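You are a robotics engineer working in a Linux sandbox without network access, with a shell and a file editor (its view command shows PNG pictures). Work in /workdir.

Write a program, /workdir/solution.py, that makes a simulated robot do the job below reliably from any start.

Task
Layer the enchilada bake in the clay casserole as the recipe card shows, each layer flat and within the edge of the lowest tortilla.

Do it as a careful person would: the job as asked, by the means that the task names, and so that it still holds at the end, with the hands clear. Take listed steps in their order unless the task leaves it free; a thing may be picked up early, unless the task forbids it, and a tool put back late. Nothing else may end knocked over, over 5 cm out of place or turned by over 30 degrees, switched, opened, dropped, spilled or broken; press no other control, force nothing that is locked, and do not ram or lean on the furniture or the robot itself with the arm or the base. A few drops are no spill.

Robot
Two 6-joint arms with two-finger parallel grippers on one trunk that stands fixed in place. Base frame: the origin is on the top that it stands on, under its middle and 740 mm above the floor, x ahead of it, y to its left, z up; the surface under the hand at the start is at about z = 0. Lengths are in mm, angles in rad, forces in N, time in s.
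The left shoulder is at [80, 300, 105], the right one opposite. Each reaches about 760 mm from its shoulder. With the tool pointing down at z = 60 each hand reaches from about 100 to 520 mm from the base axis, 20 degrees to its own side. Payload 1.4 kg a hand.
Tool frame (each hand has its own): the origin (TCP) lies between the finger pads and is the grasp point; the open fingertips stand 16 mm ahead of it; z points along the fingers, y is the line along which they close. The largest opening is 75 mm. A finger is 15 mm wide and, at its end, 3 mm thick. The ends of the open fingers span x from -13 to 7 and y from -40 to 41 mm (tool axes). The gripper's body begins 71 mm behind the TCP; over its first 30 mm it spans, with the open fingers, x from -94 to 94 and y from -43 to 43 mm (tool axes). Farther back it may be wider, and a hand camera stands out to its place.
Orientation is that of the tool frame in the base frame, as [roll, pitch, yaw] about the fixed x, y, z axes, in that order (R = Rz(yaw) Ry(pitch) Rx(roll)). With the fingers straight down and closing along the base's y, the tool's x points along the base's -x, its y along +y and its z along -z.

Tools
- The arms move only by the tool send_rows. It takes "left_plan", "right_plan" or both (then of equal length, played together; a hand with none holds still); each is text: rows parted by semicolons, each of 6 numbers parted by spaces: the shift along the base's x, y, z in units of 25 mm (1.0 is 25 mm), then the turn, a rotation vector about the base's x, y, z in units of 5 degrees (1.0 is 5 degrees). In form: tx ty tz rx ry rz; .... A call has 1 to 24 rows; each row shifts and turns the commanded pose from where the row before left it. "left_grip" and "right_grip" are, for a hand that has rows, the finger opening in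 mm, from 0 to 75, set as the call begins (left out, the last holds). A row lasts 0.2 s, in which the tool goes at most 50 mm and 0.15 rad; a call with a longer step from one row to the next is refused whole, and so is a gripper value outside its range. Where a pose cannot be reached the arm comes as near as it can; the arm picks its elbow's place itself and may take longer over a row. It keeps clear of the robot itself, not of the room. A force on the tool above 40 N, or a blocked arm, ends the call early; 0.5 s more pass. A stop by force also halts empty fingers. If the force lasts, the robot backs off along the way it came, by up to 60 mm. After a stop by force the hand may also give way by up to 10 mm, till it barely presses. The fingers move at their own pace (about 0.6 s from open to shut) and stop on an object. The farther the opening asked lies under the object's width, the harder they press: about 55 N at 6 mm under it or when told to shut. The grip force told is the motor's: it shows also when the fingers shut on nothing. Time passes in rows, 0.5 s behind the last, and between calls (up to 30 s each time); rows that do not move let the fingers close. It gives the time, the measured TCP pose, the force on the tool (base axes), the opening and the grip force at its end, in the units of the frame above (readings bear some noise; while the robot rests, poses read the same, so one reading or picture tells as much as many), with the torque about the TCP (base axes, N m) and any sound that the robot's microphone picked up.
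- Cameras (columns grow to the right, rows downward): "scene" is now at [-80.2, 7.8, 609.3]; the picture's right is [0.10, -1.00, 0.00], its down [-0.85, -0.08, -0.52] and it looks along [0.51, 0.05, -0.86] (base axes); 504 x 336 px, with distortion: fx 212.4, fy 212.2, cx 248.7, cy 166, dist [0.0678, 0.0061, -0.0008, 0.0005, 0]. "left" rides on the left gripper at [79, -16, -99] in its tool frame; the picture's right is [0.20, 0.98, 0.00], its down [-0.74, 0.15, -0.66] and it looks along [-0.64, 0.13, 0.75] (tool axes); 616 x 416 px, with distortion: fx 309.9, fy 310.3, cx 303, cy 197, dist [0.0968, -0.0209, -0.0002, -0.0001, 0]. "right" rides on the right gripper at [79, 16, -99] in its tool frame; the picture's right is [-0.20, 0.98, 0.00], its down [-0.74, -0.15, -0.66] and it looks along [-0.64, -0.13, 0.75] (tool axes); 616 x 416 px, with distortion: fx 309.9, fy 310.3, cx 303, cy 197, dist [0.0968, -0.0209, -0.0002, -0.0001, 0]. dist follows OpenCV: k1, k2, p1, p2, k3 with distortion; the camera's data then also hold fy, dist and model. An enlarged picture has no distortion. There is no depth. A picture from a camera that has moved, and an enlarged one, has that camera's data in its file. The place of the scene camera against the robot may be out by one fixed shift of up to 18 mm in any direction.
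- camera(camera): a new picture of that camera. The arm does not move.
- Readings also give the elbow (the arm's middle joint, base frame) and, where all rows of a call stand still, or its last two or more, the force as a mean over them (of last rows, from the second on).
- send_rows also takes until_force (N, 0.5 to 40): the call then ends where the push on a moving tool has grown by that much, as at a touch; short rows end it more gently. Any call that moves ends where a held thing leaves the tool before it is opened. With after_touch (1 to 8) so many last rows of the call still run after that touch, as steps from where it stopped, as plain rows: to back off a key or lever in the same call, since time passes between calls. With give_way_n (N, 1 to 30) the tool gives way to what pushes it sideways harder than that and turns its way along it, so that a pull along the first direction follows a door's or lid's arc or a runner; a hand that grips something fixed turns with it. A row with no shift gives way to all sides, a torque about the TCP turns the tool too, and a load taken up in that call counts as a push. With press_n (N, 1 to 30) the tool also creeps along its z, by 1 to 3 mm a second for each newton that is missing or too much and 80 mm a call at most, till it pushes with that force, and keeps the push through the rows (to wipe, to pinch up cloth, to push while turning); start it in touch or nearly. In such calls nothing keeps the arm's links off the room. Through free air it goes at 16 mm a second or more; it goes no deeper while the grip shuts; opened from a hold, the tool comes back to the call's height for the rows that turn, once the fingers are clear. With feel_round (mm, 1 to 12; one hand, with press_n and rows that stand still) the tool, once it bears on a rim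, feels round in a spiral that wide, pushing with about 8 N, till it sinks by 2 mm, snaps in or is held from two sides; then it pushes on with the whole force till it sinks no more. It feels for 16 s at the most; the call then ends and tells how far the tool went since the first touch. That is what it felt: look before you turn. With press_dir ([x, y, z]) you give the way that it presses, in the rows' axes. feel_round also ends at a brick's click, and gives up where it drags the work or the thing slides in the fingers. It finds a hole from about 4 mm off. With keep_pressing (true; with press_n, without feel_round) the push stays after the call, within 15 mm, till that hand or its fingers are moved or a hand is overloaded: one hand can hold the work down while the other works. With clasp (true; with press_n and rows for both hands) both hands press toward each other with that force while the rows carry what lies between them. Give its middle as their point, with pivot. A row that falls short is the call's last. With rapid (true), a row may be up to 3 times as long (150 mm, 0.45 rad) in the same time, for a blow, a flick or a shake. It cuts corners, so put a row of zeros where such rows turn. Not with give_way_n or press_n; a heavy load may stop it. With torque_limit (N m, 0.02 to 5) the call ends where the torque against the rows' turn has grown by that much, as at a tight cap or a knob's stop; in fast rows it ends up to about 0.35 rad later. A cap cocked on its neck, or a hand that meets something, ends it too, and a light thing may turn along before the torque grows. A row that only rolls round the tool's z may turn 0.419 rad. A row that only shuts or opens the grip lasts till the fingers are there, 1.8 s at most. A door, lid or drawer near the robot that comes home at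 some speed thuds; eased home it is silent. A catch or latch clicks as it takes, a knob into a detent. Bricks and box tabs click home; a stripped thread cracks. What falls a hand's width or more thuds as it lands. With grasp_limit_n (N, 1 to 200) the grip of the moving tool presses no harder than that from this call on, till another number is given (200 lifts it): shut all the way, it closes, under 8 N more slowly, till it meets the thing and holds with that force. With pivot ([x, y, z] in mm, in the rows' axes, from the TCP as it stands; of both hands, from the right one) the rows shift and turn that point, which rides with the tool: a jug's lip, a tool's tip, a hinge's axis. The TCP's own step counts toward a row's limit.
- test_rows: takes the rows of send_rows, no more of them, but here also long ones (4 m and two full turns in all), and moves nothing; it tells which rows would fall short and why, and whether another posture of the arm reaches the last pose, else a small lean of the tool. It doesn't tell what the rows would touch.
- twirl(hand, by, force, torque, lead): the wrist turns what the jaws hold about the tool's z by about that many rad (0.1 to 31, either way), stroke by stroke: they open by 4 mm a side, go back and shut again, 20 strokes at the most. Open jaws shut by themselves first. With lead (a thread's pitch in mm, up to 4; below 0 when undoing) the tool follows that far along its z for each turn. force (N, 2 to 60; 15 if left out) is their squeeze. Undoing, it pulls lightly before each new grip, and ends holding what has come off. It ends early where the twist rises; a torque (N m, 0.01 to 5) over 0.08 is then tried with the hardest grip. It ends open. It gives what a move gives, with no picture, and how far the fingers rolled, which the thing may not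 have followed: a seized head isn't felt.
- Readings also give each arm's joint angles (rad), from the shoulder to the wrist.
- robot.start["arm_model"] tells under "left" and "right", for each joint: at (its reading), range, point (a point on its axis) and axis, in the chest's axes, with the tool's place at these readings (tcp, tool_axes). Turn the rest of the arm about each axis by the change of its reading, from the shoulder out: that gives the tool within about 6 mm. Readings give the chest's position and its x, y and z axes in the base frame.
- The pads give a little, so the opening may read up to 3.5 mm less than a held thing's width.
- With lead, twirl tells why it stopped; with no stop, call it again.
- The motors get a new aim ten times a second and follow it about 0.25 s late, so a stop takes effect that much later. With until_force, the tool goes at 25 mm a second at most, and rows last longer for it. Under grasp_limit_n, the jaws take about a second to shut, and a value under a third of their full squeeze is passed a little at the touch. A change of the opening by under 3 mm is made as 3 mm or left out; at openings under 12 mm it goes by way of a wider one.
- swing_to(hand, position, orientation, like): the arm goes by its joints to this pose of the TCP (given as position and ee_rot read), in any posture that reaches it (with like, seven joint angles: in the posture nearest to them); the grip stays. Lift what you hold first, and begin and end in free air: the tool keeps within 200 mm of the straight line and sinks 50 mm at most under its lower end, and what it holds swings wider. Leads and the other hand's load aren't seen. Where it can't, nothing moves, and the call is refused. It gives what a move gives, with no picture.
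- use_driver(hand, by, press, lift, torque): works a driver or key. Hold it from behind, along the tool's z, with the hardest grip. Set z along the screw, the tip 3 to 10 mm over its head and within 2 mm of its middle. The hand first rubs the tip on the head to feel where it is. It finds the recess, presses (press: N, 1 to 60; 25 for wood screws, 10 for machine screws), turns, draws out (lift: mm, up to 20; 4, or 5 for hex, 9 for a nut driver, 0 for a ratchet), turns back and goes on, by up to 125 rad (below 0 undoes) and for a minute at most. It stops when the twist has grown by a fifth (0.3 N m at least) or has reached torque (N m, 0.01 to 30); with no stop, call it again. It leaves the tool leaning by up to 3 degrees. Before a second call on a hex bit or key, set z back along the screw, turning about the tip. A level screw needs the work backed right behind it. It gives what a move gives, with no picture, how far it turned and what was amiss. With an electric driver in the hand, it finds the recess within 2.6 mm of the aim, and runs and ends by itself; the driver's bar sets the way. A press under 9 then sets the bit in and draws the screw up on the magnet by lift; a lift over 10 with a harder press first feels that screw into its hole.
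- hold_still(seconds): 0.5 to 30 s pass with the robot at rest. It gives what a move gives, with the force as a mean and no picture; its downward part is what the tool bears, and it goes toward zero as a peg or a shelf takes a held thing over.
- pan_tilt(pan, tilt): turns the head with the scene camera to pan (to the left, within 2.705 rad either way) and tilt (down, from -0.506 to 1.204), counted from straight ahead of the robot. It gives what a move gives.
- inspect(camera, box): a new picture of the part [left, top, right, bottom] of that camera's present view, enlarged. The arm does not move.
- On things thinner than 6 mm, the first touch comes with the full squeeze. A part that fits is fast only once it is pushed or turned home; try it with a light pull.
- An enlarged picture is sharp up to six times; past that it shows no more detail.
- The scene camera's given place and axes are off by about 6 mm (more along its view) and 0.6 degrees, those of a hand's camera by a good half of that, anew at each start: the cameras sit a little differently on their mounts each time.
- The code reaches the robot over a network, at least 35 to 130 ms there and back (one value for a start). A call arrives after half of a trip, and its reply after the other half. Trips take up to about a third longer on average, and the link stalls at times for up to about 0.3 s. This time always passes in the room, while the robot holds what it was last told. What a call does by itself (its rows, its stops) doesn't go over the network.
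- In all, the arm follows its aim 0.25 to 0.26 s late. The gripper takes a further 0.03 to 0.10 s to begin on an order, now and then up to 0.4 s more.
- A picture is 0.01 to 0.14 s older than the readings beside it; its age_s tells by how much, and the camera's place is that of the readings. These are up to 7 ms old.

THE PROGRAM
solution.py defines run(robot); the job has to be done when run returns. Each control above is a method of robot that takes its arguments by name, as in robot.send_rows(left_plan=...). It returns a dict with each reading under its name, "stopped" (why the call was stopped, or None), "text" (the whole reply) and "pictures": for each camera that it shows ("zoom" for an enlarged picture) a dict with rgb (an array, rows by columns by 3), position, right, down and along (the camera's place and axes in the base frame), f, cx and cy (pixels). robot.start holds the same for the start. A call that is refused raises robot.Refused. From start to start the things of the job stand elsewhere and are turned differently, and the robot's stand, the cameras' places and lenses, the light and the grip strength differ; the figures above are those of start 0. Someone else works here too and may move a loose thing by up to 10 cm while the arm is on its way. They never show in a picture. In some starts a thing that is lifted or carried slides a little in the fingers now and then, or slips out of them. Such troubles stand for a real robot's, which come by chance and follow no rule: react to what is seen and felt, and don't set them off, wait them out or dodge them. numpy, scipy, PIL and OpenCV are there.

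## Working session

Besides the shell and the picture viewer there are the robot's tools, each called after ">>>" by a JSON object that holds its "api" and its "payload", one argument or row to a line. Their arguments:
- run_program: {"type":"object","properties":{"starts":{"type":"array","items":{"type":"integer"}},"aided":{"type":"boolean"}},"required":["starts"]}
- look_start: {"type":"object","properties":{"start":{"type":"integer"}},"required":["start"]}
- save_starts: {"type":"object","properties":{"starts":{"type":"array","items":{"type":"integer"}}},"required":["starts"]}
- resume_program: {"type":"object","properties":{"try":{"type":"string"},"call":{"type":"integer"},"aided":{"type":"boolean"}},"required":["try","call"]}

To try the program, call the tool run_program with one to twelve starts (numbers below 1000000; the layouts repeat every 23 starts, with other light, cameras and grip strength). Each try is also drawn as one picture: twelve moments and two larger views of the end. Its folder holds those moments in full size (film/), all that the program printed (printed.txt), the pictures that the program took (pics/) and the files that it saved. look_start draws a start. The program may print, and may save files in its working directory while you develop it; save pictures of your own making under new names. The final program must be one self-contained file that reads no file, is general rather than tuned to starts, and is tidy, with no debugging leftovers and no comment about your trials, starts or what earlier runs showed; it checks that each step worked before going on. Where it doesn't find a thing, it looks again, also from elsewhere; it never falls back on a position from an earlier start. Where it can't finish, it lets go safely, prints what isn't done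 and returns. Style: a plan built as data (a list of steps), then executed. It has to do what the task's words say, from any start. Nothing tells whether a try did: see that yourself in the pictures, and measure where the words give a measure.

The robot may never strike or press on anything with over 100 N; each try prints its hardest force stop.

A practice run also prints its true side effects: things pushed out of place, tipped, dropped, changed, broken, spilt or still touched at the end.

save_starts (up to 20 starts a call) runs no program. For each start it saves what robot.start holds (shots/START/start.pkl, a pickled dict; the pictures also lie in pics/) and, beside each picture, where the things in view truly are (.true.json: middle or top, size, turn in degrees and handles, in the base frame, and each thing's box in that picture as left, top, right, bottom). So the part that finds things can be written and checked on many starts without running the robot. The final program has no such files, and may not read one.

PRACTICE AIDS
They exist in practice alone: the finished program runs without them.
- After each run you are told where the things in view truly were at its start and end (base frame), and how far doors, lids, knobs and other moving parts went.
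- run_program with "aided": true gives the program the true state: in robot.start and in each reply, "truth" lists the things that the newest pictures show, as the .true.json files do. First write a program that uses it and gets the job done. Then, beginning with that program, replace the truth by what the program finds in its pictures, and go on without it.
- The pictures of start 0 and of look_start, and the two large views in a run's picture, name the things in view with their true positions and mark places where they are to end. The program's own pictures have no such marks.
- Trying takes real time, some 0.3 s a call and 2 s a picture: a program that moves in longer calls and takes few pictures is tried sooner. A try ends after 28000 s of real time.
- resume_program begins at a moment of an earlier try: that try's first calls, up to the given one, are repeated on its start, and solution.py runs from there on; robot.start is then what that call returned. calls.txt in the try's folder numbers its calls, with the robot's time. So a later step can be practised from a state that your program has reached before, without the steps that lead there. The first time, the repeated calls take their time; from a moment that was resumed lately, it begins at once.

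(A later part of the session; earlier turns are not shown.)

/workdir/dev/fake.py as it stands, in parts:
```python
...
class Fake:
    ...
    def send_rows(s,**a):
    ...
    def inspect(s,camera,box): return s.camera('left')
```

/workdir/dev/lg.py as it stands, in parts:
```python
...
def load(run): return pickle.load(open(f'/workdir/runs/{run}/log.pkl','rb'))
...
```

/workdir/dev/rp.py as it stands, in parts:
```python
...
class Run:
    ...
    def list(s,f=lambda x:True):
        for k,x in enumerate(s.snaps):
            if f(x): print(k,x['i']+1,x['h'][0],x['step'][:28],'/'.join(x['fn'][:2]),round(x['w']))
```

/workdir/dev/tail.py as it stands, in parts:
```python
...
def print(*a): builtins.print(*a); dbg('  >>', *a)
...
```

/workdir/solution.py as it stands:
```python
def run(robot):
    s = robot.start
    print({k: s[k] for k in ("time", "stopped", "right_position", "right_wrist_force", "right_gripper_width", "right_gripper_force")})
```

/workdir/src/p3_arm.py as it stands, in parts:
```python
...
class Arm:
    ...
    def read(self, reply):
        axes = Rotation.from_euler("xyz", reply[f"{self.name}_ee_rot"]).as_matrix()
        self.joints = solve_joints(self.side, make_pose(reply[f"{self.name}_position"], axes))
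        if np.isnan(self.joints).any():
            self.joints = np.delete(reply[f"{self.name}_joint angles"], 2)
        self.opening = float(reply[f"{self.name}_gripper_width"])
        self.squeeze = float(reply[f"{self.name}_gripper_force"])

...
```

>>> {"api": "resume_program", "payload": {
  "try": "033_start82",
  "call": 160
}}

```text
start 82: the program ran to its end; ended at 259 s after 0 calls; force stops 0; side effects: bake mushroom broken; bake mushroom is still touched; picture: runs/041_start82/film.png
truly, at the start (base frame, mm): sauced tortilla middle [218.0, 320.0, 19.0], its own corners [[266.0, 271.0, 18.0], [267.0, 368.0, 19.0], [170.0, 370.0, 19.0], [169.0, 272.0, 19.0]], 100% lying open; sauced tortilla middle [220.0, 486.0, 19.0], its own corners [[287.0, 469.0, 19.0], [238.0, 552.0, 19.0], [153.0, 504.0, 19.0], [203.0, 419.0, 19.0]], 100% lying open; sauced tortilla middle [367.0, 401.0, 19.0], its own corners [[435.0, 421.0, 19.0], [348.0, 466.0, 19.0], [302.0, 382.0, 19.0], [387.0, 334.0, 19.0]], 100% lying open; cheese slice middle [265.0, -87.0, 19.0], its own corners [[301.0, -130.0, 19.0], [308.0, -52.0, 19.0], [229.0, -44.0, 19.0], [222.0, -123.0, 19.0]], 100% lying open; cheese slice middle [253.0, -219.0, 19.0], its own corners [[303.0, -243.0, 19.0], [277.0, -169.0, 19.0], [203.0, -194.0, 19.0], [228.0, -270.0, 19.0]], 100% lying open; cheese slice middle [241.0, -350.0, 19.0], its own corners [[298.0, -353.0, 19.0], [243.0, -295.0, 19.0], [186.0, -348.0, 19.0], [239.0, -407.0, 19.0]], 100% lying open; mushroom slice middle [448.0, -404.0, 5.0], turned -105.0 degrees; mushroom slice middle [414.0, -147.0, 13.0], turned 170.0 degrees; mushroom slice middle [637.0, -171.0, 5.0], turned 121.0 degrees; onion slice middle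 [576.0, -398.0, 5.0], turned 33.0 degrees; onion slice middle [450.0, -275.0, 13.0], turned 152.0 degrees; jalapeno ring middle [677.0, -282.0, 5.0], turned 18.0 degrees; jalapeno ring middle [529.0, -337.0, 13.0], turned -104.0 degrees; clay casserole middle [318.0, 118.0, 22.0], turned -90.0 degrees; filling board middle [471.0, -219.0, 4.0], turned -90.0 degrees; square slatted rack middle [293.0, 402.0, 9.0], turned -91.0 degrees
truly, at the end (base frame, mm): sauced tortilla middle [311.0, 115.0, 8.0], its own corners [[307.0, 183.0, 8.0], [242.0, 111.0, 8.0], [314.0, 45.0, 8.0], [380.0, 118.0, 8.0]], 100% lying open; sauced tortilla middle [220.0, 486.0, 19.0], its own corners [[287.0, 469.0, 19.0], [238.0, 552.0, 19.0], [153.0, 504.0, 19.0], [203.0, 419.0, 19.0]], 100% lying open; sauced tortilla middle [367.0, 401.0, 19.0], its own corners [[435.0, 421.0, 19.0], [348.0, 466.0, 19.0], [302.0, 382.0, 19.0], [387.0, 334.0, 19.0]], 100% lying open; cheese slice middle [312.0, 113.0, 10.0], its own corners [[367.0, 125.0, 10.0], [300.0, 168.0, 11.0], [257.0, 102.0, 10.0], [324.0, 58.0, 11.0]], 100% lying open; cheese slice middle [253.0, -219.0, 19.0], its own corners [[303.0, -243.0, 19.0], [278.0, -169.0, 19.0], [203.0, -194.0, 19.0], [228.0, -270.0, 19.0]], 100% lying open; cheese slice middle [241.0, -350.0, 19.0], its own corners [[298.0, -353.0, 19.0], [243.0, -295.0, 19.0], [186.0, -348.0, 19.0], [239.0, -407.0, 19.0]], 100% lying open; mushroom slice middle [448.0, -404.0, 5.0], turned -105.0 degrees; mushroom slice middle [341.0, 114.0, 16.0], turned -134.0 degrees; mushroom slice middle [624.0, -174.0, 46.0], turned 122.0 degrees; jalapeno ring middle [505.0, -223.0, 13.0], turned 14.0 degrees; jalapeno ring middle [677.0, -282.0, 5.0], turned 18.0 degrees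; clay casserole middle [318.0, 118.0, 22.0], turned -90.0 degrees; filling board middle [471.0, -219.0, 4.0], turned -90.0 degrees; square slatted rack middle [293.0, 402.0, 9.0], turned -91.0 degrees; recipe card middle [645.0, 154.0, 133.0], turned -91.0 degrees; long slatted rack middle [253.0, -219.0, 9.0], turned -95.0 degrees
{'time': 258.8, 'stopped': None, 'right_position': [620.9, -174.7, 77.1], 'right_wrist_force': [0.1, 0.7, -2.6], 'right_gripper_width': 32.9, 'right_gripper_force': 3.8}
```

```bash
cd /workdir; cat > dev/slips.py <<'E'
import pickle,glob,sys,numpy as np
for d in sorted(glob.glob('/workdir/runs/0*_start*')):
    try: st,C=pickle.load(open(d+'/log.pkl','rb'))
    except Exception: continue
    if int(d.split('/')[-1][:3])<20 or int(d.split('/')[-1][:3])>29: continue
    for i,(name,kw,tag,r) in enumerate(C):
        if r['stopped'] and 'left the tool' in r['stopped']:
            h='left' if 'left_plan' in kw else 'right'
            print(d.split('/')[-1],i,tag,r['stopped'][:18],[(c[1].get(h+'_grip') and round(c[1].get(h+'_grip'),1),c[3][h+'_gripper_width'],c[3][h+'_gripper_force'],round(c[3][h+'_position'][2])) for c in C[i-2:i+3]])
E
python dev/slips.py; grep -l "" runs/0*/printed.txt | wc -l
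```

```text
020_start15 141 layer 3, mushroom slice 1 of 3 stopped in row 14  [(0.0, 31.9, 4.4, 30), (None, 31.9, 5.2, 67), (None, 0.0, 0.1, 194), (14.0, 14.0, 0.1, 194), (0.0, 0.0, 30.3, 135)]
020_start25 340 layer 6, onion slice 1 of 3 stopped in row 3 ( [(None, 58.0, 0.1, 17), (0.0, 20.7, 4.8, 17), (None, 0.0, 36.1, 44), (14.0, 14.0, 0.1, 44), (None, 14.0, 0.0, 90)]
020_start31 585 layer 6, onion slice 3 of 3 stopped in row 4 ( [(None, 43.2, 0.0, 33), (0.0, 22.1, 4.4, 32), (None, 0.0, 0.8, 71), (14.0, 14.1, 0.1, 71), (None, 14.1, 0.1, 118)]
022_start13 137 layer 3, mushroom slice 1 of 3 stopped in row 2 ( [(None, 56.0, 0.1, 28), (0.0, 32.8, 1.2, 28), (28.3, 27.8, 0.0, 34), (None, 27.8, 0.0, 85), (0.0, 0.0, 0.1, 189)]
026_start5 685 check layer 9 stopped in row 4 ( [(None, 45.1, 0.6, 52), (0.0, 31.3, 3.4, 52), (26.8, 26.6, 0.1, 87), (None, 26.6, 0.1, 133), (0.0, 0.0, 19.3, 171)]
029_start19 154 layer 3, mushroom slice 2 of 3 stopped in row 4 ( [(None, 52.8, 0.1, 27), (0.0, 29.7, 10.7, 26), (25.2, 25.3, 0.1, 69), (None, 25.3, 0.0, 117), (0.0, 0.0, 27.2, 119)]
133
```

```bash
cd /workdir && cp old/final_v2.py solution.py; sed -n '144,151p' runs/035_start95/calls.txt; sed -n '157,161p' runs/033_start82/calls.txt; python dev/pinchlog.py; cat dev/repinch.py; for f in runs/030_*/dbg.txt runs/031_*/dbg.txt; do echo $f; grep -h "LIM\|STEP" $f | cut -c1-260 | head -3; done 2>/dev/null | head -60
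```

```text
144 222.7 s send_rows
145 224.2 s send_rows
146 226.4 s send_rows
147 227.9 s send_rows
148 230.0 s send_rows
149 231.8 s send_rows
150 234.4 s send_rows
151 238.2 s send_rows
157 253.8 s send_rows
158 255.2 s send_rows
159 257.4 s send_rows
160 258.8 s send_rows
161 264.8 s send_rows
mush 130 f0 [ 1.2  3.1  5.5 10.8 13.3 14.4] f1 [ 0.   3.2  4.9  6.1  6.8 17.6] dw [-0.3  0.   0.2  2.   4.9  6.6]
onio 98 f0 [ 2.5  3.   5.8  8.3 17.4 18.6] f1 [ 0.8  3.   6.   8.2 18.1 36.1] dw [-1.1  0.   0.   0.  20.7 22.1]
jala 93 f0 [ 2.5  3.5  5.9  7.3 10.5 15.7] f1 [0.  3.3 5.8 7.  8.7 8.7] dw [-0.3  0.   0.   0.   4.7  4.9]
020_start11 mush 4.5 2.3 None [(29.7, 11.3), (28.8, 5.7), (28.8, 6.3), (28.8, 6.5), (28.8, 6.4)]
020_start11 onio 4.5 2.4 None [(40.3, 18.6), (41.2, 8.8), (41.2, 8.2), (41.2, 8.9), (41.2, 8.6)]
020_start15 mush 4.5 2.4 (2, 'stopped in row 14 ', 24) [(31.9, 4.4), (31.9, 5.2), (0.0, 0.1)]
020_start16 mush 4.5 2.2 None [(30.6, 11.1), (29.3, 5.2), (29.3, 4.7), (29.3, 4.9), (29.3, 5.2)]
020_start16 mush 4.5 2.3 None [(31.1, 12.4), (29.8, 5.6), (29.8, 5.7), (29.8, 6.0), (29.8, 6.1)]
020_start20 mush 4.5 2.2 None [(31.9, 3.0), (25.3, 17.6), (25.1, 6.5), (25.1, 7.1), (25.1, 6.8)]
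020_start20 onio 4.5 2.4 None [(40.7, 17.4), (41.8, 7.8), (41.8, 8.0), (41.8, 7.6), (41.8, 7.7)]
020_start22 mush 4.5 2.2 None [(31.0, 10.4), (30.1, 5.6), (30.1, 5.2), (30.1, 5.7), (30.1, 4.8)]
020_start25 mush 4.5 2.1 None [(33.4, 11.2), (32.0, 4.9), (32.0, 5.2), (32.0, 5.1), (32.0, 5.2)]
020_start25 onio 4.5 3.6 (1, 'stopped in row 3 (', 5) [(20.7, 4.8), (0.0, 36.1)]
020_start25 jala 4.5 2.3 None [(26.5, 15.7), (26.7, 7.6), (26.7, 7.2), (26.7, 6.8), (26.7, 7.4)]
020_start30 mush 4.5 2.2 None [(33.4, 9.9), (32.0, 5.3), (32.0, 6.1), (32.0, 5.3), (32.0, 5.8)]
020_start31 mush 4.5 2.1 None [(31.7, 10.8), (29.8, 5.7), (29.8, 5.7), (29.8, 5.9), (29.8, 5.4)]
020_start31 onio 4.5 2.3 (1, 'stopped in row 4 (', 4) [(22.1, 4.4), (0.0, 0.8)]
022_start0 mush 4.5 2.2 None [(33.0, 11.3), (31.6, 5.3), (31.6, 5.3), (31.6, 5.2)]
022_start0 mush 4.5 2.1 None [(32.3, 10.5), (31.6, 6.9), (31.6, 6.2), (31.6, 6.3), (31.6, 6.4)]
022_start0 mush 4.5 2.1 None [(32.0, 9.6), (29.6, 6.3), (29.9, 5.2), (29.9, 5.9), (29.6, 6.1)]
022_start10 mush 4.5 2.1 None [(30.5, 10.8), (29.4, 5.7), (29.4, 5.0), (29.4, 5.7)]
022_start13 mush 4.5 2.3 (1, 'stopped in row 2 (', 5) [(32.8, 1.2), (27.8, 0.0)]
022_start3 mush 4.5 2.2 None [(32.6, 10.1), (31.7, 6.1), (31.7, 6.0), (31.7, 6.1), (31.7, 5.2)]
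023_start13 mush 4.5 2.2 None [(33.2, 11.2), (31.8, 5.7), (31.8, 5.9), (31.8, 5.9), (31.8, 5.4)]
023_start13 mush 4.5 2.1 None [(34.4, 10.0), (32.4, 5.5), (32.4, 5.4), (32.4, 4.7), (32.4, 5.1)]
023_start22 mush 4.5 2.1 None [(32.9, 11.8), (31.6, 5.8), (31.6, 6.1), (31.6, 5.9), (31.6, 6.8)]
023_start37 mush 4.5 2.1 None [(31.1, 12.8), (29.7, 6.0), (29.7, 5.2), (29.7, 5.6), (29.7, 5.5)]
023_start37 mush 4.5 2.1 None [(29.7, 10.1), (29.0, 5.9), (29.0, 6.4), (29.0, 5.2), (29.0, 6.6)]
026_start0 mush 4.5 2.2 None [(32.6, 10.4), (31.6, 6.4), (31.6, 6.8), (31.6, 6.4), (31.6, 5.8)]
026_start1 mush 4.5 2.2 None [(32.8, 13.5), (31.4, 6.3), (31.4, 6.3), (31.4, 6.6), (31.4, 6.5)]
026_start1 jala 4.5 1.9 None [(33.9, 10.0), (33.0, 3.9), (33.0, 4.2), (33.0, 4.1), (33.0, 4.2)]
026_start16 onio 4.5 2.2 None [(41.6, 11.8), (42.0, 8.2), (42.0, 8.0), (42.0, 8.0), (42.0, 8.3)]
026_start20 mush 4.5 2.3 None [(30.8, 12.2), (29.5, 5.5), (29.5, 5.6), (29.5, 5.7), (29.5, 5.6)]
026_start5 mush 4.5 2.2 None [(31.9, 10.8), (29.8, 5.9), (29.8, 5.3), (29.8, 5.7), (29.8, 5.3)]
026_start5 onio 4.5 2.4 None [(42.1, 6.9), (40.9, 17.5), (42.0, 7.6), (42.0, 8.0), (42.0, 8.5)]
026_start5 jala 4.5 1.9 (1, 'stopped in row 4 (', 4) [(31.3, 3.4), (26.6, 0.1)]
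026_start6 mush 4.5 2.2 None [(32.9, 9.9), (31.8, 5.5), (31.8, 5.0), (31.8, 5.9), (31.8, 5.0)]
026_start6 mush 4.5 2.2 None [(31.5, 14.4), (29.0, 5.9), (29.0, 6.1), (29.0, 6.2), (29.0, 5.9)]
026_start6 onio 4.5 2.2 None [(41.6, 17.1), (42.0, 8.2), (42.0, 7.9), (42.0, 7.9), (42.0, 8.9)]
029_start13 mush 4.5 2.2 None [(30.8, 9.7), (29.6, 4.9), (29.6, 5.3), (29.6, 5.1)]
029_start19 mush 4.5 2.4 (1, 'stopped in row 4 (', 4) [(29.7, 10.7), (25.3, 0.1)]
"""Old and new pinch choice and following on logged runs."""
exec(open('/workdir/dev/rp.py').read())
old={}; exec(''.join(open(f).read() for f in sorted(glob.glob('/workdir/old/src_ctx12b/p*.py'))),old)
import types
def oldf(n): return types.FunctionType(old[n].__code__,globals())
oc,of=oldf('choose_pinch'),oldf('follow_topping')
n=d=0
for p in sys.argv[1:]:
  for dd in sorted(glob.glob(f'/workdir/runs/{p}*')):
    r=Run(os.path.basename(dd)); cnt=0
    for k,x in enumerate(r.snaps):
        if x['fn'][0]!='take_topping' or cnt>12: continue
        cnt+=1
        a,room,shot,x=r.get(k); m=a.model
        o=[b for b in room.arms if b is not a][0]; o.joints=resting(o,room)
        T=[l for l in m.known(*TOPPINGS) if l.kind.name in x['step'] or 'check' in x['step']]
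        if not T: continue
        t=min(T,key=lambda l:norm((m.centre(l)-a.tip)[:2])); c=m.centre(t).copy(); n+=1
        if norm((c-room.dish)[:2])>175: continue
        H=[]
        for f in (oc,choose_pinch):
            try: h=f(a,room,t,[]); H.append((round(np.degrees(h.heading)),round(np.degrees(h.pitch))))
            except NoRoom: H.append(None)
        s=m.state.copy(),m.covariance.copy()
        f0=of(m,shot,t); c0=m.centre(t).copy(); m.state,m.covariance=s
        f1=follow_topping(m,shot,room,t); c1=m.centre(t)
        print(r.name,k,t.kind.name[:4],'r',round(norm((c-room.dish)[:2])),H,f0,f1,round(norm(c1-c0),1),'<<<' if H[0]!=H[1] or f0!=f1 or norm(c1-c0)>0.3 else '')
print(n)
runs/030_start1/dbg.txt
runs/030_start10/dbg.txt
runs/030_start19/dbg.txt
   STEPS goal 10 tip [439,-350,9] [(42.0, 42.0, 0.1, 127.6), (39.0, 39.2, 0.5, 128.6), (35.9, 30.1, 21.3, 130.8), (None, 35.4, 0.9)]
runs/030_start3/dbg.txt
runs/031_start19/dbg.txt
   LIM 1.5 2.2s 42.9/3.9 42.9/4.4 | 2.2s 42.7/5.2 42.7/4.5 | 2.2s 42.5/5.0 42.5/5.0 | 2.0s 43.8/1.7 43.8/1.4 | 1.8s 43.1/3.4 43.1/3.0 | 2.0s 43.3/2.9 43.3/2.7 | 2.2s 42.9/3.9 42.9/3.8
   LIM 3.0 2.0s 43.3/2.8 43.3/2.7 | 2.0s 41.6/11.4 42.2/6.6 | 2.0s 42.9/3.5 42.9/3.4 | 2.0s 42.0/5.9 42.0/6.6 | 1.8s 43.3/2.0 43.3/2.4 | 2.2s 41.4/10.6 41.8/7.1 | 2.0s 42.5/4.6 42.5/5.1
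   LIM 4.5 2.0s 42.5/4.8 42.5/4.9 | 2.4s 41.8/7.9 41.8/7.4 | 2.2s 42.0/6.3 42.0/6.5 | 2.2s 41.8/7.3 41.8/7.8 | 2.1s 40.7/20.2 41.8/7.7 | 2.2s 42.0/6.5 42.0/6.5 | 2.4s 42.0/6.2 42.0/6.0
runs/031_start2/dbg.txt
   LIM 1.5 3.2s 22.4/2.9 22.4/2.3
   LIM 3.0 1.0s 22.4/2.7 22.4/2.4
   LIM 4.5 1.7s 19.5/6.9 19.8/6.9
```

```bash
cd /workdir && cat > solution.py <<'E'
def run(robot):
    Z = "0 0 0 0 0 0"
    def fmt(r, t0): return "%.2f:%.1f/%.1f%s" % (r["time"] - t0, r["right_gripper_width"], r["right_gripper_force"], "!" if r["stopped"] else "")
    r = robot.test_rows(right_plan=Z); print("test_rows keys", [k for k in r if "grip" in k or k == "time"])
    cheap = "right_gripper_width" in r
    def sample(): return robot.test_rows(right_plan=Z) if cheap else robot.inspect(camera="scene", box=[0, 0, 8, 8])
    t0 = robot.start["time"]
    print("after", " ".join(fmt(sample(), t0) for _ in range(6)))
    for w0, ask, lim in [(51, 0, 4.5), (51, 0, 4.5), (38, 0, 4.5), (38, 0, 4.5), (51, 0, 2.5)]:
        r = robot.send_rows(right_plan=Z + ";" + Z, right_grip=w0); t0 = r["time"]
        r = robot.send_rows(right_plan="0 0 0 0 0 0.05", right_grip=ask, grasp_limit_n=lim)
        L = [fmt(r, t0)]
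        while r["time"] - t0 < 2.8 and len(L) < 22:
            r = sample(); L.append(fmt(r, t0))
        r = robot.send_rows(right_plan="0 0 0 0 0 -0.05"); L.append("| " + fmt(r, t0))
        print(w0, ask, lim, " ".join(L))
E
```

```text
(no output)
```

>>> {"api": "resume_program", "payload": {
  "try": "035_start95",
  "call": 146
}}

```text
start 95: the program crashed; ended at 227 s after 2 calls; force stops 0; side effects: bake mushroom is still touched; picture: runs/042_start95/film.png
truly, at the start (base frame, mm): sauced tortilla middle [245.0, 19.0, 19.0], its own corners [[301.0, -21.0, 18.0], [284.0, 75.0, 19.0], [188.0, 59.0, 19.0], [205.0, -38.0, 19.0]], 100% lying open; sauced tortilla middle [217.0, 182.0, 19.0], its own corners [[285.0, 177.0, 19.0], [222.0, 250.0, 19.0], [148.0, 187.0, 19.0], [212.0, 113.0, 19.0]], 100% lying open; sauced tortilla middle [377.0, 125.0, 19.0], its own corners [[439.0, 157.0, 19.0], [346.0, 186.0, 19.0], [316.0, 95.0, 19.0], [408.0, 63.0, 19.0]], 100% lying open; cheese slice middle [155.0, -436.0, 19.0], its own corners [[185.0, -483.0, 19.0], [202.0, -406.0, 19.0], [125.0, -389.0, 19.0], [108.0, -467.0, 19.0]], 100% lying open; cheese slice middle [127.0, -565.0, 19.0], its own corners [[174.0, -596.0, 19.0], [157.0, -519.0, 19.0], [80.0, -534.0, 19.0], [96.0, -613.0, 19.0]], 100% lying open; cheese slice middle [99.0, -694.0, 19.0], its own corners [[155.0, -703.0, 19.0], [108.0, -640.0, 19.0], [45.0, -685.0, 19.0], [90.0, -750.0, 19.0]], 100% lying open; mushroom slice middle [422.0, -748.0, 5.0], turned -170.0 degrees; mushroom slice middle [611.0, -557.0, 5.0], turned -108.0 degrees; mushroom slice middle [487.0, -560.0, 13.0], turned -158.0 degrees; onion slice middle [467.0, -618.0, 13.0], turned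 -9.0 degrees; onion slice middle [304.0, -752.0, 5.0], turned -101.0 degrees; onion slice middle [362.0, -583.0, 13.0], turned -33.0 degrees; jalapeno ring middle [423.0, -372.0, 5.0], turned 113.0 degrees; jalapeno ring middle [609.0, -460.0, 5.0], turned -85.0 degrees; jalapeno ring middle [496.0, -675.0, 13.0], turned -140.0 degrees; clay casserole middle [252.0, -216.0, 22.0], turned -92.0 degrees
truly, at the end (base frame, mm): sauced tortilla middle [250.0, -225.0, 8.0], its own corners [[312.0, -255.0, 8.0], [280.0, -163.0, 8.0], [187.0, -195.0, 8.0], [220.0, -287.0, 8.0]], 100% lying open; sauced tortilla middle [217.0, 183.0, 19.0], its own corners [[286.0, 178.0, 19.0], [222.0, 251.0, 19.0], [148.0, 188.0, 19.0], [212.0, 113.0, 19.0]], 100% lying open; sauced tortilla middle [377.0, 126.0, 19.0], its own corners [[440.0, 158.0, 19.0], [347.0, 187.0, 19.0], [316.0, 95.0, 19.0], [409.0, 64.0, 19.0]], 100% lying open; cheese slice middle [156.0, -437.0, 19.0], its own corners [[186.0, -483.0, 19.0], [203.0, -406.0, 19.0], [125.0, -389.0, 19.0], [109.0, -467.0, 19.0]], 100% lying open; cheese slice middle [250.0, -220.0, 10.0], its own corners [[303.0, -201.0, 10.0], [232.0, -168.0, 10.0], [197.0, -239.0, 13.0], [269.0, -273.0, 10.0]], 100% lying open; cheese slice middle [101.0, -695.0, 19.0], its own corners [[157.0, -704.0, 19.0], [110.0, -640.0, 19.0], [47.0, -686.0, 19.0], [92.0, -751.0, 19.0]], 100% lying open; mushroom slice middle [422.0, -748.0, 5.0], turned -170.0 degrees; mushroom slice middle [611.0, -557.0, 5.0], turned -108.0 degrees; mushroom slice middle [488.0, -560.0, 13.0], turned -155.0 degrees; onion slice middle [467.0, -618.0, 13.0], turned -9.0 degrees; onion slice middle [304.0, -752.0, 5.0], turned -101.0 degrees; onion slice middle [362.0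, -583.0, 13.0], turned -33.0 degrees; jalapeno ring middle [423.0, -372.0, 5.0], turned 113.0 degrees; jalapeno ring middle [609.0, -460.0, 5.0], turned -85.0 degrees; jalapeno ring middle [496.0, -675.0, 13.0], turned -140.0 degrees; clay casserole middle [252.0, -216.0, 22.0], turned -92.0 degrees
test_rows keys []
Traceback (most recent call last):
  File "solution.py", line 8, in run
    print("after", " ".join(fmt(sample(), t0) for _ in range(6)))
                   ~~~~~~~~^^^^^^^^^^^^^^^^^^^^^^^^^^^^^^^^^^^^^
  File "solution.py", line 8, in <genexpr>
    print("after", " ".join(fmt(sample(), t0) for _ in range(6)))
                            ~~~^^^^^^^^^^^^^^
  File "solution.py", line 3, in fmt
    def fmt(r, t0): return "%.2f:%.1f/%.1f%s" % (r["time"] - t0, r["right_gripper_width"], r["right_gripper_force"], "!" if r["stopped"] else "")
                                                 ~^^^^^^^^
KeyError: 'time'
```

```bash
cd /workdir && python - <<'E'
import pickle,glob
st,C=pickle.load(open(sorted(glob.glob('runs/029*/log.pkl'))[0],'rb'))
for c in C:
    if c[0]=='camera': print(list(c[3].keys())); print(c[3]['text'][:500]); break
for c in C:
    if c[1].get('grasp_limit_n')==4.5: print(c[1]); print(c[3]['text'][:1200]); break
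E
cat dev/exp_f.py dev/exp_g.py
```

```text
['stopped', 'text', 'taken', 'truth', 'pictures']
taken
{'grasp_limit_n': 4.5, 'right_grip': 0.0, 'right_plan': '0.0000 0.0000 0.0000 0.0000 0.0000 0.0000;0.0000 0.0000 0.0000 0.0000 0.0000 0.0000'}
time: 229.7
left_position: [200.9, 460.6, 180.1]
left_ee_rot: [3.112, 0.3, -2.348]
left_wrist_force: [0.2, 0.1, -1.3]
left_mean force: [-0.09, -0.05, -0.31]
left_ft_torque: [0.06, 0.04, -0.02]
left_gripper_width: 0.0
left_gripper_force: 42.6
left_joint angles: [-0.829, -0.304, 0.0, 1.852, 1.293, 1.592, -0.033]
left_elbow: [20.1, 257.0, 357.2]
right_position: [408.4, -298.6, 24.6]
right_ee_rot: [3.14, 0.306, -3.075]
right_wrist_force: [-0.2, 0.0, 1.2]
right_mean force: [0.06, -0.15, 1.31]
right_ft_torque: [0.01, 0.0, 0.02]
right_gripper_width: 0.0
right_gripper_force: 32.4
right_joint angles: [0.002, 0.244, 0.0, 1.948, 0.644, 1.55, -0.061]
right_elbow: [144.0, -299.9, 361.0]
right joints allow a turn about the tool's z of: [2.094, -2.094]
chest position: [0.1, -0.1, 105.2]
chest axes: [[1.0, 0.0, 0.0], [0.0, 1.0, 0.0], [0.0, 0.0, 1.0]]
head pan, tilt: [0.098, 1.028]
_D = [[352.0, 129.0], [284.0, 20.0], [305.0, 124.0], [252.0, -216.0], [276.0, 140.0], [298.0, 135.0], [292.0, 139.0], [279.0, 139.0], [343.0, 31.0], [310.0, 129.0], [300.0, 29.0], [316.0, 133.0], [302.0, 25.0], [318.0, 118.0], [321.0, 26.0], [325.0, 127.0], [359.0, 134.0], [261.0, 132.0], [297.0, 130.0], [336.0, 25.0], [310.0, 131.0], [295.0, 123.0], [295.0, 127.0]]
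_STRAY, _ALT = (0, 1, 5, 12, 10), (16, 17, 19, 20)
_F, _cook, _bring, _spots, _setting = {}, [], Cook.lay_topping, free_spots, choose_setting
def _layout(c):
    t = [t for t in c.arms[0].robot.start['truth'] if 'cass' in t['name']][0]
    return int(norm(np.array(_D) - t['centre'][:2]).argmin())
def lay(c, kind): _cook[:] = [c]; return _bring(c, kind)
Cook.lay_topping = lay
def free_spots(h, laid):
    c = _cook[0]; n, tag = _layout(c), c.arms[0].robot.tag
    s = _spots(h + np.pi / 3 * (n in _ALT and c.height > 15), laid)
    for k, r in (('mushroom slice %d' % (n % 3 + 1), 64), ('onion slice %d' % ((n + 1) % 3 + 1), 52 + n % 5), ('ring %d' % ((n + 2) % 3 + 1), 57 + n % 4)):
        if n in _STRAY and k in tag and k not in _F:
            _F[k] = 1; dbg('   FAULT', k, r); return s / norm(s)[:, None] * r
    return s
def choose_setting(arm, room, kind, hold, spot, lengthwise):
    r = _setting(arm, room, kind, hold, spot, lengthwise)
    dbg('   setting off lengthwise', round(float(np.degrees(np.arcsin(abs(np.sin(r[0].heading - lengthwise)))))), 'cost', round(float(r[1]), 1)); return r
_stray = spot_stray
def spot_stray(model, shot, sighting, stack):
    _stray(model, shot, sighting, stack); m = model.nearest(sighting.kind, sighting.centre, 40); c = _cook[0]
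    t = _truth(c.arms[0].robot, m.kind, model.centre(m))
    dbg('   stray', _r(model.centre(m) - at_height(stack, 0)), 'score', round(float(sighting.score), 2), 'tilt', _r(np.degrees(m.lie.tilt)), 'true tilt', t and t.get('tilt'), _err(c.arms[0].robot, model, m))
# forced drops at random times of the carry
LIMIT = 3000
RECIPE[:] = RECIPE[:6]
_G = dict(held=None, left=None, count={}, edge=[])
_send = Arm.send
def _drop_send(arm, aims, grip=None, **o):
    rb = arm.robot; c = rb.S['cook']
    rng = _G.setdefault('rng', np.random.default_rng(int(abs(rb.start['pictures']['left']['f']) * 1000)))
    if not c or not c.held or c.held.kind in SHEETS or c.slipped: return _send(arm, aims, grip, **o)
    if c.held is not _G['held']:
        _G['held'] = c.held; n = _G['count'].get(rb.tag, 0)
        _G['left'] = int(rng.uniform(3, 42)) if rng.random() < (0.9, 0.6, 0)[min(n, 2)] else None
    if _G['left'] is None or (grip and grip > arm.opening): return _send(arm, aims, grip, **o)
    if _G['left'] >= len(aims):
        _G['left'] -= len(aims); return _send(arm, aims, grip, **o)
    k, _G['left'] = _G['left'], None
    _G['count'][rb.tag] = _G['count'].get(rb.tag, 0) + 1
    if k: _send(arm, aims[:k], grip, **o)
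    twist = 0
    if arm.tip[Z] > 90 and rng.random() < 0.7:
        for _ in range(10):
            q = arm.joints.copy(); twist = rng.uniform(0.6, 1.1) * rng.choice([-1, 1]); q[rng.choice([3, 4])] += twist
            if c.room.clearance(arm, np.linspace(arm.joints, q, 6), arm.opening, load=hanging(c.held.kind)).min() > 15:
                _send(arm, np.linspace(arm.joints, q, 9)[1:]); break
            twist = 0
    w = arm.opening
    dbg('   DROP', c.held.kind.name, 'tip', _r(arm.tip), 'from dish', _r(norm((arm.tip - c.room.dish)[:2])), 'twist', _r(np.degrees(twist)))
    _send(arm, np.array([arm.aim] * 2) if twist else np.r_[aims[k:k + 3]], w + 9)
    _G['after'] = rb.tag
    raise Slipped('forced')
Arm.send = _drop_send
_look = Arm.look
def _look2(arm):
    shot = _look(arm)
    for t in arm.robot.truth or []:
        if any(s in t['name'] for s in ('mush', 'onion', 'jala')) and (t.get('tilt') or 0) > 35 and not any(norm(np.array(t['centre']) - p) < 6 for p in _G['edge']):
            _G['edge'].append(np.array(t['centre'])); dbg('   TILTED', t['name'][:5], _r(t['centre']), 'tilt', t['tilt'], 'snap', len(arm.robot.snaps))
    return shot
Arm.look = _look2
_lump = find_lump
def find_lump(model, shot, room, centre, within):
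    r = _lump(model, shot, room, centre, within)
    if r: dbg('   lump', within, _r(r[0]), _r(np.degrees(r[1])), 'snap', len(room.arms[0].robot.snaps) - 1)
    return r
_tip = Cook.tip_over
def _tip2(c, arm, foot, across): dbg('   TIP', _r(foot)); return _tip(c, arm, foot, across)
Cook.tip_over = _tip2
```

```bash
cd /workdir && cat > solution.py <<'E'
def run(robot):
    Z = "0 0 0 0 0 0"
    def fmt(r, t0): return "%.1f:%.1f/%.1f%s" % (r["time"] - t0, r["right_gripper_width"], r["right_gripper_force"], "!" if r["stopped"] else "")
    t0 = robot.start["time"]
    pan, tilt = robot.start["head pan, tilt"]
    print("after", fmt(robot.pan_tilt(pan=pan, tilt=tilt), t0), fmt(robot.pan_tilt(pan=pan, tilt=tilt), t0), fmt(robot.hold_still(seconds=0.5), t0))
    s = 1
    for w0, ask, lim in [(51, 0, 4.5), (38, 0, 4.5)]:
        for n in range(1, 7):
            r = robot.send_rows(right_plan=Z + ";" + Z, right_grip=w0); t0 = r["time"]
            s = -s
            r = robot.send_rows(right_plan=";".join(["0 0 0 0 0 %f" % (s * 0.05)] * n), right_grip=ask, grasp_limit_n=lim)
            L = [fmt(r, t0)]
            while r["time"] - t0 < 2.8:
                r = robot.hold_still(seconds=0.5); L.append(fmt(r, t0))
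            print(w0, ask, lim, n, " ".join(L))
E
```

```text
(no output)
```

>>> {"api": "resume_program", "payload": {
  "try": "035_start95",
  "call": 146
}}

```text
start 95: the program crashed; ended at 226 s after 0 calls; force stops 0; side effects: bake mushroom is still touched; picture: runs/043_start95/film.png
truly, at the start (base frame, mm): sauced tortilla middle [245.0, 19.0, 19.0], its own corners [[301.0, -21.0, 18.0], [284.0, 75.0, 19.0], [188.0, 59.0, 19.0], [205.0, -38.0, 19.0]], 100% lying open; sauced tortilla middle [217.0, 182.0, 19.0], its own corners [[285.0, 177.0, 19.0], [222.0, 250.0, 19.0], [148.0, 187.0, 19.0], [212.0, 113.0, 19.0]], 100% lying open; sauced tortilla middle [377.0, 125.0, 19.0], its own corners [[439.0, 157.0, 19.0], [346.0, 186.0, 19.0], [316.0, 95.0, 19.0], [408.0, 63.0, 19.0]], 100% lying open; cheese slice middle [155.0, -436.0, 19.0], its own corners [[185.0, -483.0, 19.0], [202.0, -406.0, 19.0], [125.0, -389.0, 19.0], [108.0, -467.0, 19.0]], 100% lying open; cheese slice middle [127.0, -565.0, 19.0], its own corners [[174.0, -596.0, 19.0], [157.0, -519.0, 19.0], [80.0, -534.0, 19.0], [96.0, -613.0, 19.0]], 100% lying open; cheese slice middle [99.0, -694.0, 19.0], its own corners [[155.0, -703.0, 19.0], [108.0, -640.0, 19.0], [45.0, -685.0, 19.0], [90.0, -750.0, 19.0]], 100% lying open; mushroom slice middle [422.0, -748.0, 5.0], turned -170.0 degrees; mushroom slice middle [611.0, -557.0, 5.0], turned -108.0 degrees; mushroom slice middle [487.0, -560.0, 13.0], turned -158.0 degrees; onion slice middle [467.0, -618.0, 13.0], turned -9.0 degrees; onion slice middle [304.0, -752.0, 5.0], turned -101.0 degrees; onion slice middle [362.0, -583.0, 13.0], turned -33.0 degrees; jalapeno ring middle [423.0, -372.0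, 5.0], turned 113.0 degrees; jalapeno ring middle [609.0, -460.0, 5.0], turned -85.0 degrees; jalapeno ring middle [496.0, -675.0, 13.0], turned -140.0 degrees; clay casserole middle [252.0, -216.0, 22.0], turned -92.0 degrees
truly, at the end (base frame, mm): sauced tortilla middle [250.0, -225.0, 8.0], its own corners [[312.0, -255.0, 8.0], [280.0, -163.0, 8.0], [187.0, -195.0, 8.0], [220.0, -287.0, 8.0]], 100% lying open; sauced tortilla middle [217.0, 183.0, 19.0], its own corners [[286.0, 178.0, 19.0], [222.0, 251.0, 19.0], [148.0, 188.0, 19.0], [212.0, 113.0, 19.0]], 100% lying open; sauced tortilla middle [377.0, 126.0, 19.0], its own corners [[440.0, 158.0, 19.0], [347.0, 187.0, 19.0], [316.0, 95.0, 19.0], [409.0, 64.0, 19.0]], 100% lying open; cheese slice middle [156.0, -437.0, 19.0], its own corners [[186.0, -483.0, 19.0], [203.0, -406.0, 19.0], [125.0, -389.0, 19.0], [109.0, -467.0, 19.0]], 100% lying open; cheese slice middle [250.0, -220.0, 10.0], its own corners [[303.0, -201.0, 10.0], [232.0, -168.0, 10.0], [197.0, -239.0, 13.0], [269.0, -273.0, 10.0]], 100% lying open; cheese slice middle [101.0, -695.0, 19.0], its own corners [[157.0, -704.0, 19.0], [110.0, -640.0, 19.0], [47.0, -686.0, 19.0], [92.0, -751.0, 19.0]], 100% lying open; mushroom slice middle [422.0, -748.0, 5.0], turned -170.0 degrees; mushroom slice middle [611.0, -557.0, 5.0], turned -108.0 degrees; mushroom slice middle [488.0, -560.0, 13.0], turned -156.0 degrees; onion slice middle [467.0, -618.0, 13.0], turned -9.0 degrees; onion slice middle [304.0, -752.0, 5.0], turned -101.0 degrees; onion slice middle [362.0, -583.0, 13.0], turned -33.0 degrees; jalapeno ring middle [423.0, -372.0, 5.0], turned 113.0 degrees; jalapeno ring middle [609.0, -460.0, 5.0], turned -85.0 degrees; jalapeno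 ring middle [496.0, -675.0, 13.0], turned -140.0 degrees; clay casserole middle [252.0, -216.0, 22.0], turned -92.0 degrees
Traceback (most recent call last):
  File "solution.py", line 5, in run
    pan, tilt = robot.start["head pan, tilt"]
                ~~~~~~~~~~~^^^^^^^^^^^^^^^^^^
KeyError: 'head pan, tilt'
```

```bash
cd /workdir && python - <<'E'
s=open('solution.py').read()
s=s.replace('''robot.start["head pan, tilt"]''','''[float(v) for v in robot.start["text"].split("head pan, tilt: [")[1].split("]")[0].split(",")]''')
open('solution.py','w').write(s)
E
```

```text
(no output)
```

>>> {"api": "resume_program", "payload": {
  "try": "035_start95",
  "call": 146
}}

```text
start 95: the program crashed; ended at 226 s after 0 calls; force stops 0; side effects: bake mushroom is still touched; picture: runs/044_start95/film.png
truly, at the start (base frame, mm): sauced tortilla middle [245.0, 19.0, 19.0], its own corners [[301.0, -21.0, 18.0], [284.0, 75.0, 19.0], [188.0, 59.0, 19.0], [205.0, -38.0, 19.0]], 100% lying open; sauced tortilla middle [217.0, 182.0, 19.0], its own corners [[285.0, 177.0, 19.0], [222.0, 250.0, 19.0], [148.0, 187.0, 19.0], [212.0, 113.0, 19.0]], 100% lying open; sauced tortilla middle [377.0, 125.0, 19.0], its own corners [[439.0, 157.0, 19.0], [346.0, 186.0, 19.0], [316.0, 95.0, 19.0], [408.0, 63.0, 19.0]], 100% lying open; cheese slice middle [155.0, -436.0, 19.0], its own corners [[185.0, -483.0, 19.0], [202.0, -406.0, 19.0], [125.0, -389.0, 19.0], [108.0, -467.0, 19.0]], 100% lying open; cheese slice middle [127.0, -565.0, 19.0], its own corners [[174.0, -596.0, 19.0], [157.0, -519.0, 19.0], [80.0, -534.0, 19.0], [96.0, -613.0, 19.0]], 100% lying open; cheese slice middle [99.0, -694.0, 19.0], its own corners [[155.0, -703.0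, 19.0], [108.0, -640.0, 19.0], [45.0, -685.0, 19.0], [90.0, -750.0, 19.0]], 100% lying open; mushroom slice middle [422.0, -748.0, 5.0], turned -170.0 degrees; mushroom slice middle [611.0, -557.0, 5.0], turned -108.0 degrees; mushroom slice middle [487.0, -560.0, 13.0], turned -158.0 degrees; onion slice middle [467.0, -618.0, 13.0], turned -9.0 degrees; onion slice middle [304.0, -752.0, 5.0], turned -101.0 degrees; onion slice middle [362.0, -583.0, 13.0], turned -33.0 degrees; jalapeno ring middle [423.0, -372.0, 5.0], turned 113.0 degrees; jalapeno ring middle [609.0, -460.0, 5.0], turned -85.0 degrees; jalapeno ring middle [496.0, -675.0, 13.0], turned -140.0 degrees; clay casserole middle [252.0, -216.0, 22.0], turned -92.0 degrees
truly, at the end (base frame, mm): sauced tortilla middle [250.0, -225.0, 8.0], its own corners [[312.0, -255.0, 8.0], [280.0, -163.0, 8.0], [187.0, -195.0, 8.0], [220.0, -287.0, 8.0]], 100% lying open; sauced tortilla middle [217.0, 183.0, 19.0], its own corners [[286.0, 178.0, 19.0], [222.0, 251.0, 19.0], [148.0, 188.0, 19.0], [212.0, 113.0, 19.0]], 100% lying open; sauced tortilla middle [377.0, 126.0, 19.0], its own corners [[440.0, 158.0, 19.0], [347.0, 187.0, 19.0], [316.0, 95.0, 19.0], [409.0, 64.0, 19.0]], 100% lying open; cheese slice middle [156.0, -437.0, 19.0], its own corners [[186.0, -483.0, 19.0], [203.0, -406.0, 19.0], [125.0, -389.0, 19.0], [109.0, -467.0, 19.0]], 100% lying open; cheese slice middle [250.0, -220.0, 10.0], its own corners [[303.0, -201.0, 10.0], [232.0, -168.0, 10.0], [197.0, -239.0, 13.0], [269.0, -273.0, 10.0]], 100% lying open; cheese slice middle [101.0, -695.0, 19.0], its own corners [[157.0, -704.0, 19.0], [110.0, -640.0, 19.0], [47.0, -686.0, 19.0], [92.0, -751.0, 19.0]], 100% lying open; mushroom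 slice middle [422.0, -748.0, 5.0], turned -170.0 degrees; mushroom slice middle [611.0, -557.0, 5.0], turned -108.0 degrees; mushroom slice middle [488.0, -560.0, 13.0], turned -156.0 degrees; onion slice middle [467.0, -618.0, 13.0], turned -9.0 degrees; onion slice middle [304.0, -752.0, 5.0], turned -101.0 degrees; onion slice middle [362.0, -583.0, 13.0], turned -33.0 degrees; jalapeno ring middle [423.0, -372.0, 5.0], turned 113.0 degrees; jalapeno ring middle [609.0, -460.0, 5.0], turned -85.0 degrees; jalapeno ring middle [496.0, -675.0, 13.0], turned -140.0 degrees; clay casserole middle [252.0, -216.0, 22.0], turned -92.0 degrees
Traceback (most recent call last):
  File "solution.py", line 5, in run
    pan, tilt = [float(v) for v in robot.start["text"].split("head pan, tilt: [")[1].split("]")[0].split(",")]
                                   ~~~~~~~~~~~~~~~~~~~~~~~~~~~~~~~~~~~~~~~~~~~~~~^^^
IndexError: list index out of range
```

```bash
cd /workdir && python - <<'E'
s=open('solution.py').read()
s=s.replace('''[float(v) for v in robot.start["text"].split("head pan, tilt: [")[1].split("]")[0].split(",")]''','''0.098, 1.028''')
open('solution.py','w').write(s)
E
```

```text
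(no output)
```

>>> {"api": "resume_program", "payload": {
  "try": "035_start95",
  "call": 146
}}

```text
start 95: the program crashed; ended at 226 s after 1 calls; force stops 0; side effects: bake mushroom is still touched; picture: runs/045_start95/film.png
truly, at the start (base frame, mm): sauced tortilla middle [245.0, 19.0, 19.0], its own corners [[301.0, -21.0, 18.0], [284.0, 75.0, 19.0], [188.0, 59.0, 19.0], [205.0, -38.0, 19.0]], 100% lying open; sauced tortilla middle [217.0, 182.0, 19.0], its own corners [[285.0, 177.0, 19.0], [222.0, 250.0, 19.0], [148.0, 187.0, 19.0], [212.0, 113.0, 19.0]], 100% lying open; sauced tortilla middle [377.0, 125.0, 19.0], its own corners [[439.0, 157.0, 19.0], [346.0, 186.0, 19.0], [316.0, 95.0, 19.0], [408.0, 63.0, 19.0]], 100% lying open; cheese slice middle [155.0, -436.0, 19.0], its own corners [[185.0, -483.0, 19.0], [202.0, -406.0, 19.0], [125.0, -389.0, 19.0], [108.0, -467.0, 19.0]], 100% lying open; cheese slice middle [127.0, -565.0, 19.0], its own corners [[174.0, -596.0, 19.0], [157.0, -519.0, 19.0], [80.0, -534.0, 19.0], [96.0, -613.0, 19.0]], 100% lying open; cheese slice middle [99.0, -694.0, 19.0], its own corners [[155.0, -703.0, 19.0], [108.0, -640.0, 19.0], [45.0, -685.0, 19.0], [90.0, -750.0, 19.0]], 100% lying open; mushroom slice middle [422.0, -748.0, 5.0], turned -170.0 degrees; mushroom slice middle [611.0, -557.0, 5.0], turned -108.0 degrees; mushroom slice middle [487.0, -560.0, 13.0], turned -158.0 degrees; onion slice middle [467.0, -618.0, 13.0], turned -9.0 degrees; onion slice middle [304.0, -752.0, 5.0], turned -101.0 degrees; onion slice middle [362.0, -583.0, 13.0], turned -33.0 degrees; jalapeno ring middle [423.0, -372.0, 5.0], turned 113.0 degrees; jalapeno ring middle [609.0, -460.0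, 5.0], turned -85.0 degrees; jalapeno ring middle [496.0, -675.0, 13.0], turned -140.0 degrees; clay casserole middle [252.0, -216.0, 22.0], turned -92.0 degrees
truly, at the end (base frame, mm): sauced tortilla middle [250.0, -225.0, 8.0], its own corners [[312.0, -255.0, 8.0], [280.0, -163.0, 8.0], [187.0, -195.0, 8.0], [220.0, -287.0, 8.0]], 100% lying open; sauced tortilla middle [217.0, 183.0, 19.0], its own corners [[286.0, 178.0, 19.0], [222.0, 251.0, 19.0], [148.0, 188.0, 19.0], [212.0, 113.0, 19.0]], 100% lying open; sauced tortilla middle [377.0, 126.0, 19.0], its own corners [[440.0, 158.0, 19.0], [347.0, 187.0, 19.0], [316.0, 95.0, 19.0], [409.0, 64.0, 19.0]], 100% lying open; cheese slice middle [156.0, -437.0, 19.0], its own corners [[186.0, -483.0, 19.0], [203.0, -406.0, 19.0], [125.0, -389.0, 19.0], [109.0, -467.0, 19.0]], 100% lying open; cheese slice middle [250.0, -220.0, 10.0], its own corners [[303.0, -201.0, 10.0], [232.0, -168.0, 10.0], [197.0, -239.0, 13.0], [269.0, -273.0, 10.0]], 100% lying open; cheese slice middle [101.0, -695.0, 19.0], its own corners [[157.0, -704.0, 19.0], [110.0, -640.0, 19.0], [47.0, -686.0, 19.0], [92.0, -751.0, 19.0]], 100% lying open; mushroom slice middle [422.0, -748.0, 5.0], turned -170.0 degrees; mushroom slice middle [611.0, -557.0, 5.0], turned -108.0 degrees; mushroom slice middle [488.0, -560.0, 13.0], turned -155.0 degrees; onion slice middle [467.0, -618.0, 13.0], turned -9.0 degrees; onion slice middle [304.0, -752.0, 5.0], turned -101.0 degrees; onion slice middle [362.0, -583.0, 13.0], turned -33.0 degrees; jalapeno ring middle [423.0, -372.0, 5.0], turned 113.0 degrees; jalapeno ring middle [609.0, -460.0, 5.0], turned -85.0 degrees; jalapeno ring middle [496.0, -675.0, 13.0], turned -140.0 degrees; clay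 casserole middle [252.0, -216.0, 22.0], turned -92.0 degrees
Traceback (most recent call last):
  File "solution.py", line 6, in run
    print("after", fmt(robot.pan_tilt(pan=pan, tilt=tilt), t0), fmt(robot.pan_tilt(pan=pan, tilt=tilt), t0), fmt(robot.hold_still(seconds=0.5), t0))
                       ~~~~~~~~~~~~~~^^^^^^^^^^^^^^^^^^^^
Refused: no such method
```

```bash
cd /workdir && cat > solution.py <<'E'
def run(robot):
    Z = "0 0 0 0 0 0"
    def fmt(r, t0): return "%.1f:%.1f/%.1f%s" % (r["time"] - t0, r["right_gripper_width"], r["right_gripper_force"], "!" if r["stopped"] else "")
    def sample():
        try: return robot.hold_still(seconds=0.5)
        except robot.Refused: return robot.send_rows(right_plan=Z)
    t0 = robot.start["time"]
    print("after", fmt(sample(), t0), fmt(sample(), t0))
    s = 1
    for w0, ask, lim in [(51, 0, 4.5), (38, 0, 4.5)]:
        for n in range(1, 7):
            r = robot.send_rows(right_plan=Z + ";" + Z, right_grip=w0); t0 = r["time"]
            s = -s
            r = robot.send_rows(right_plan=";".join(["0 0 0 0 0 %f" % (s * 0.05)] * n), right_grip=ask, grasp_limit_n=lim)
            L = [fmt(r, t0)]
            while r["time"] - t0 < 2.8:
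                r = sample(); L.append(fmt(r, t0))
            print(w0, ask, lim, n, " ".join(L))
E
```

```text
(no output)
```

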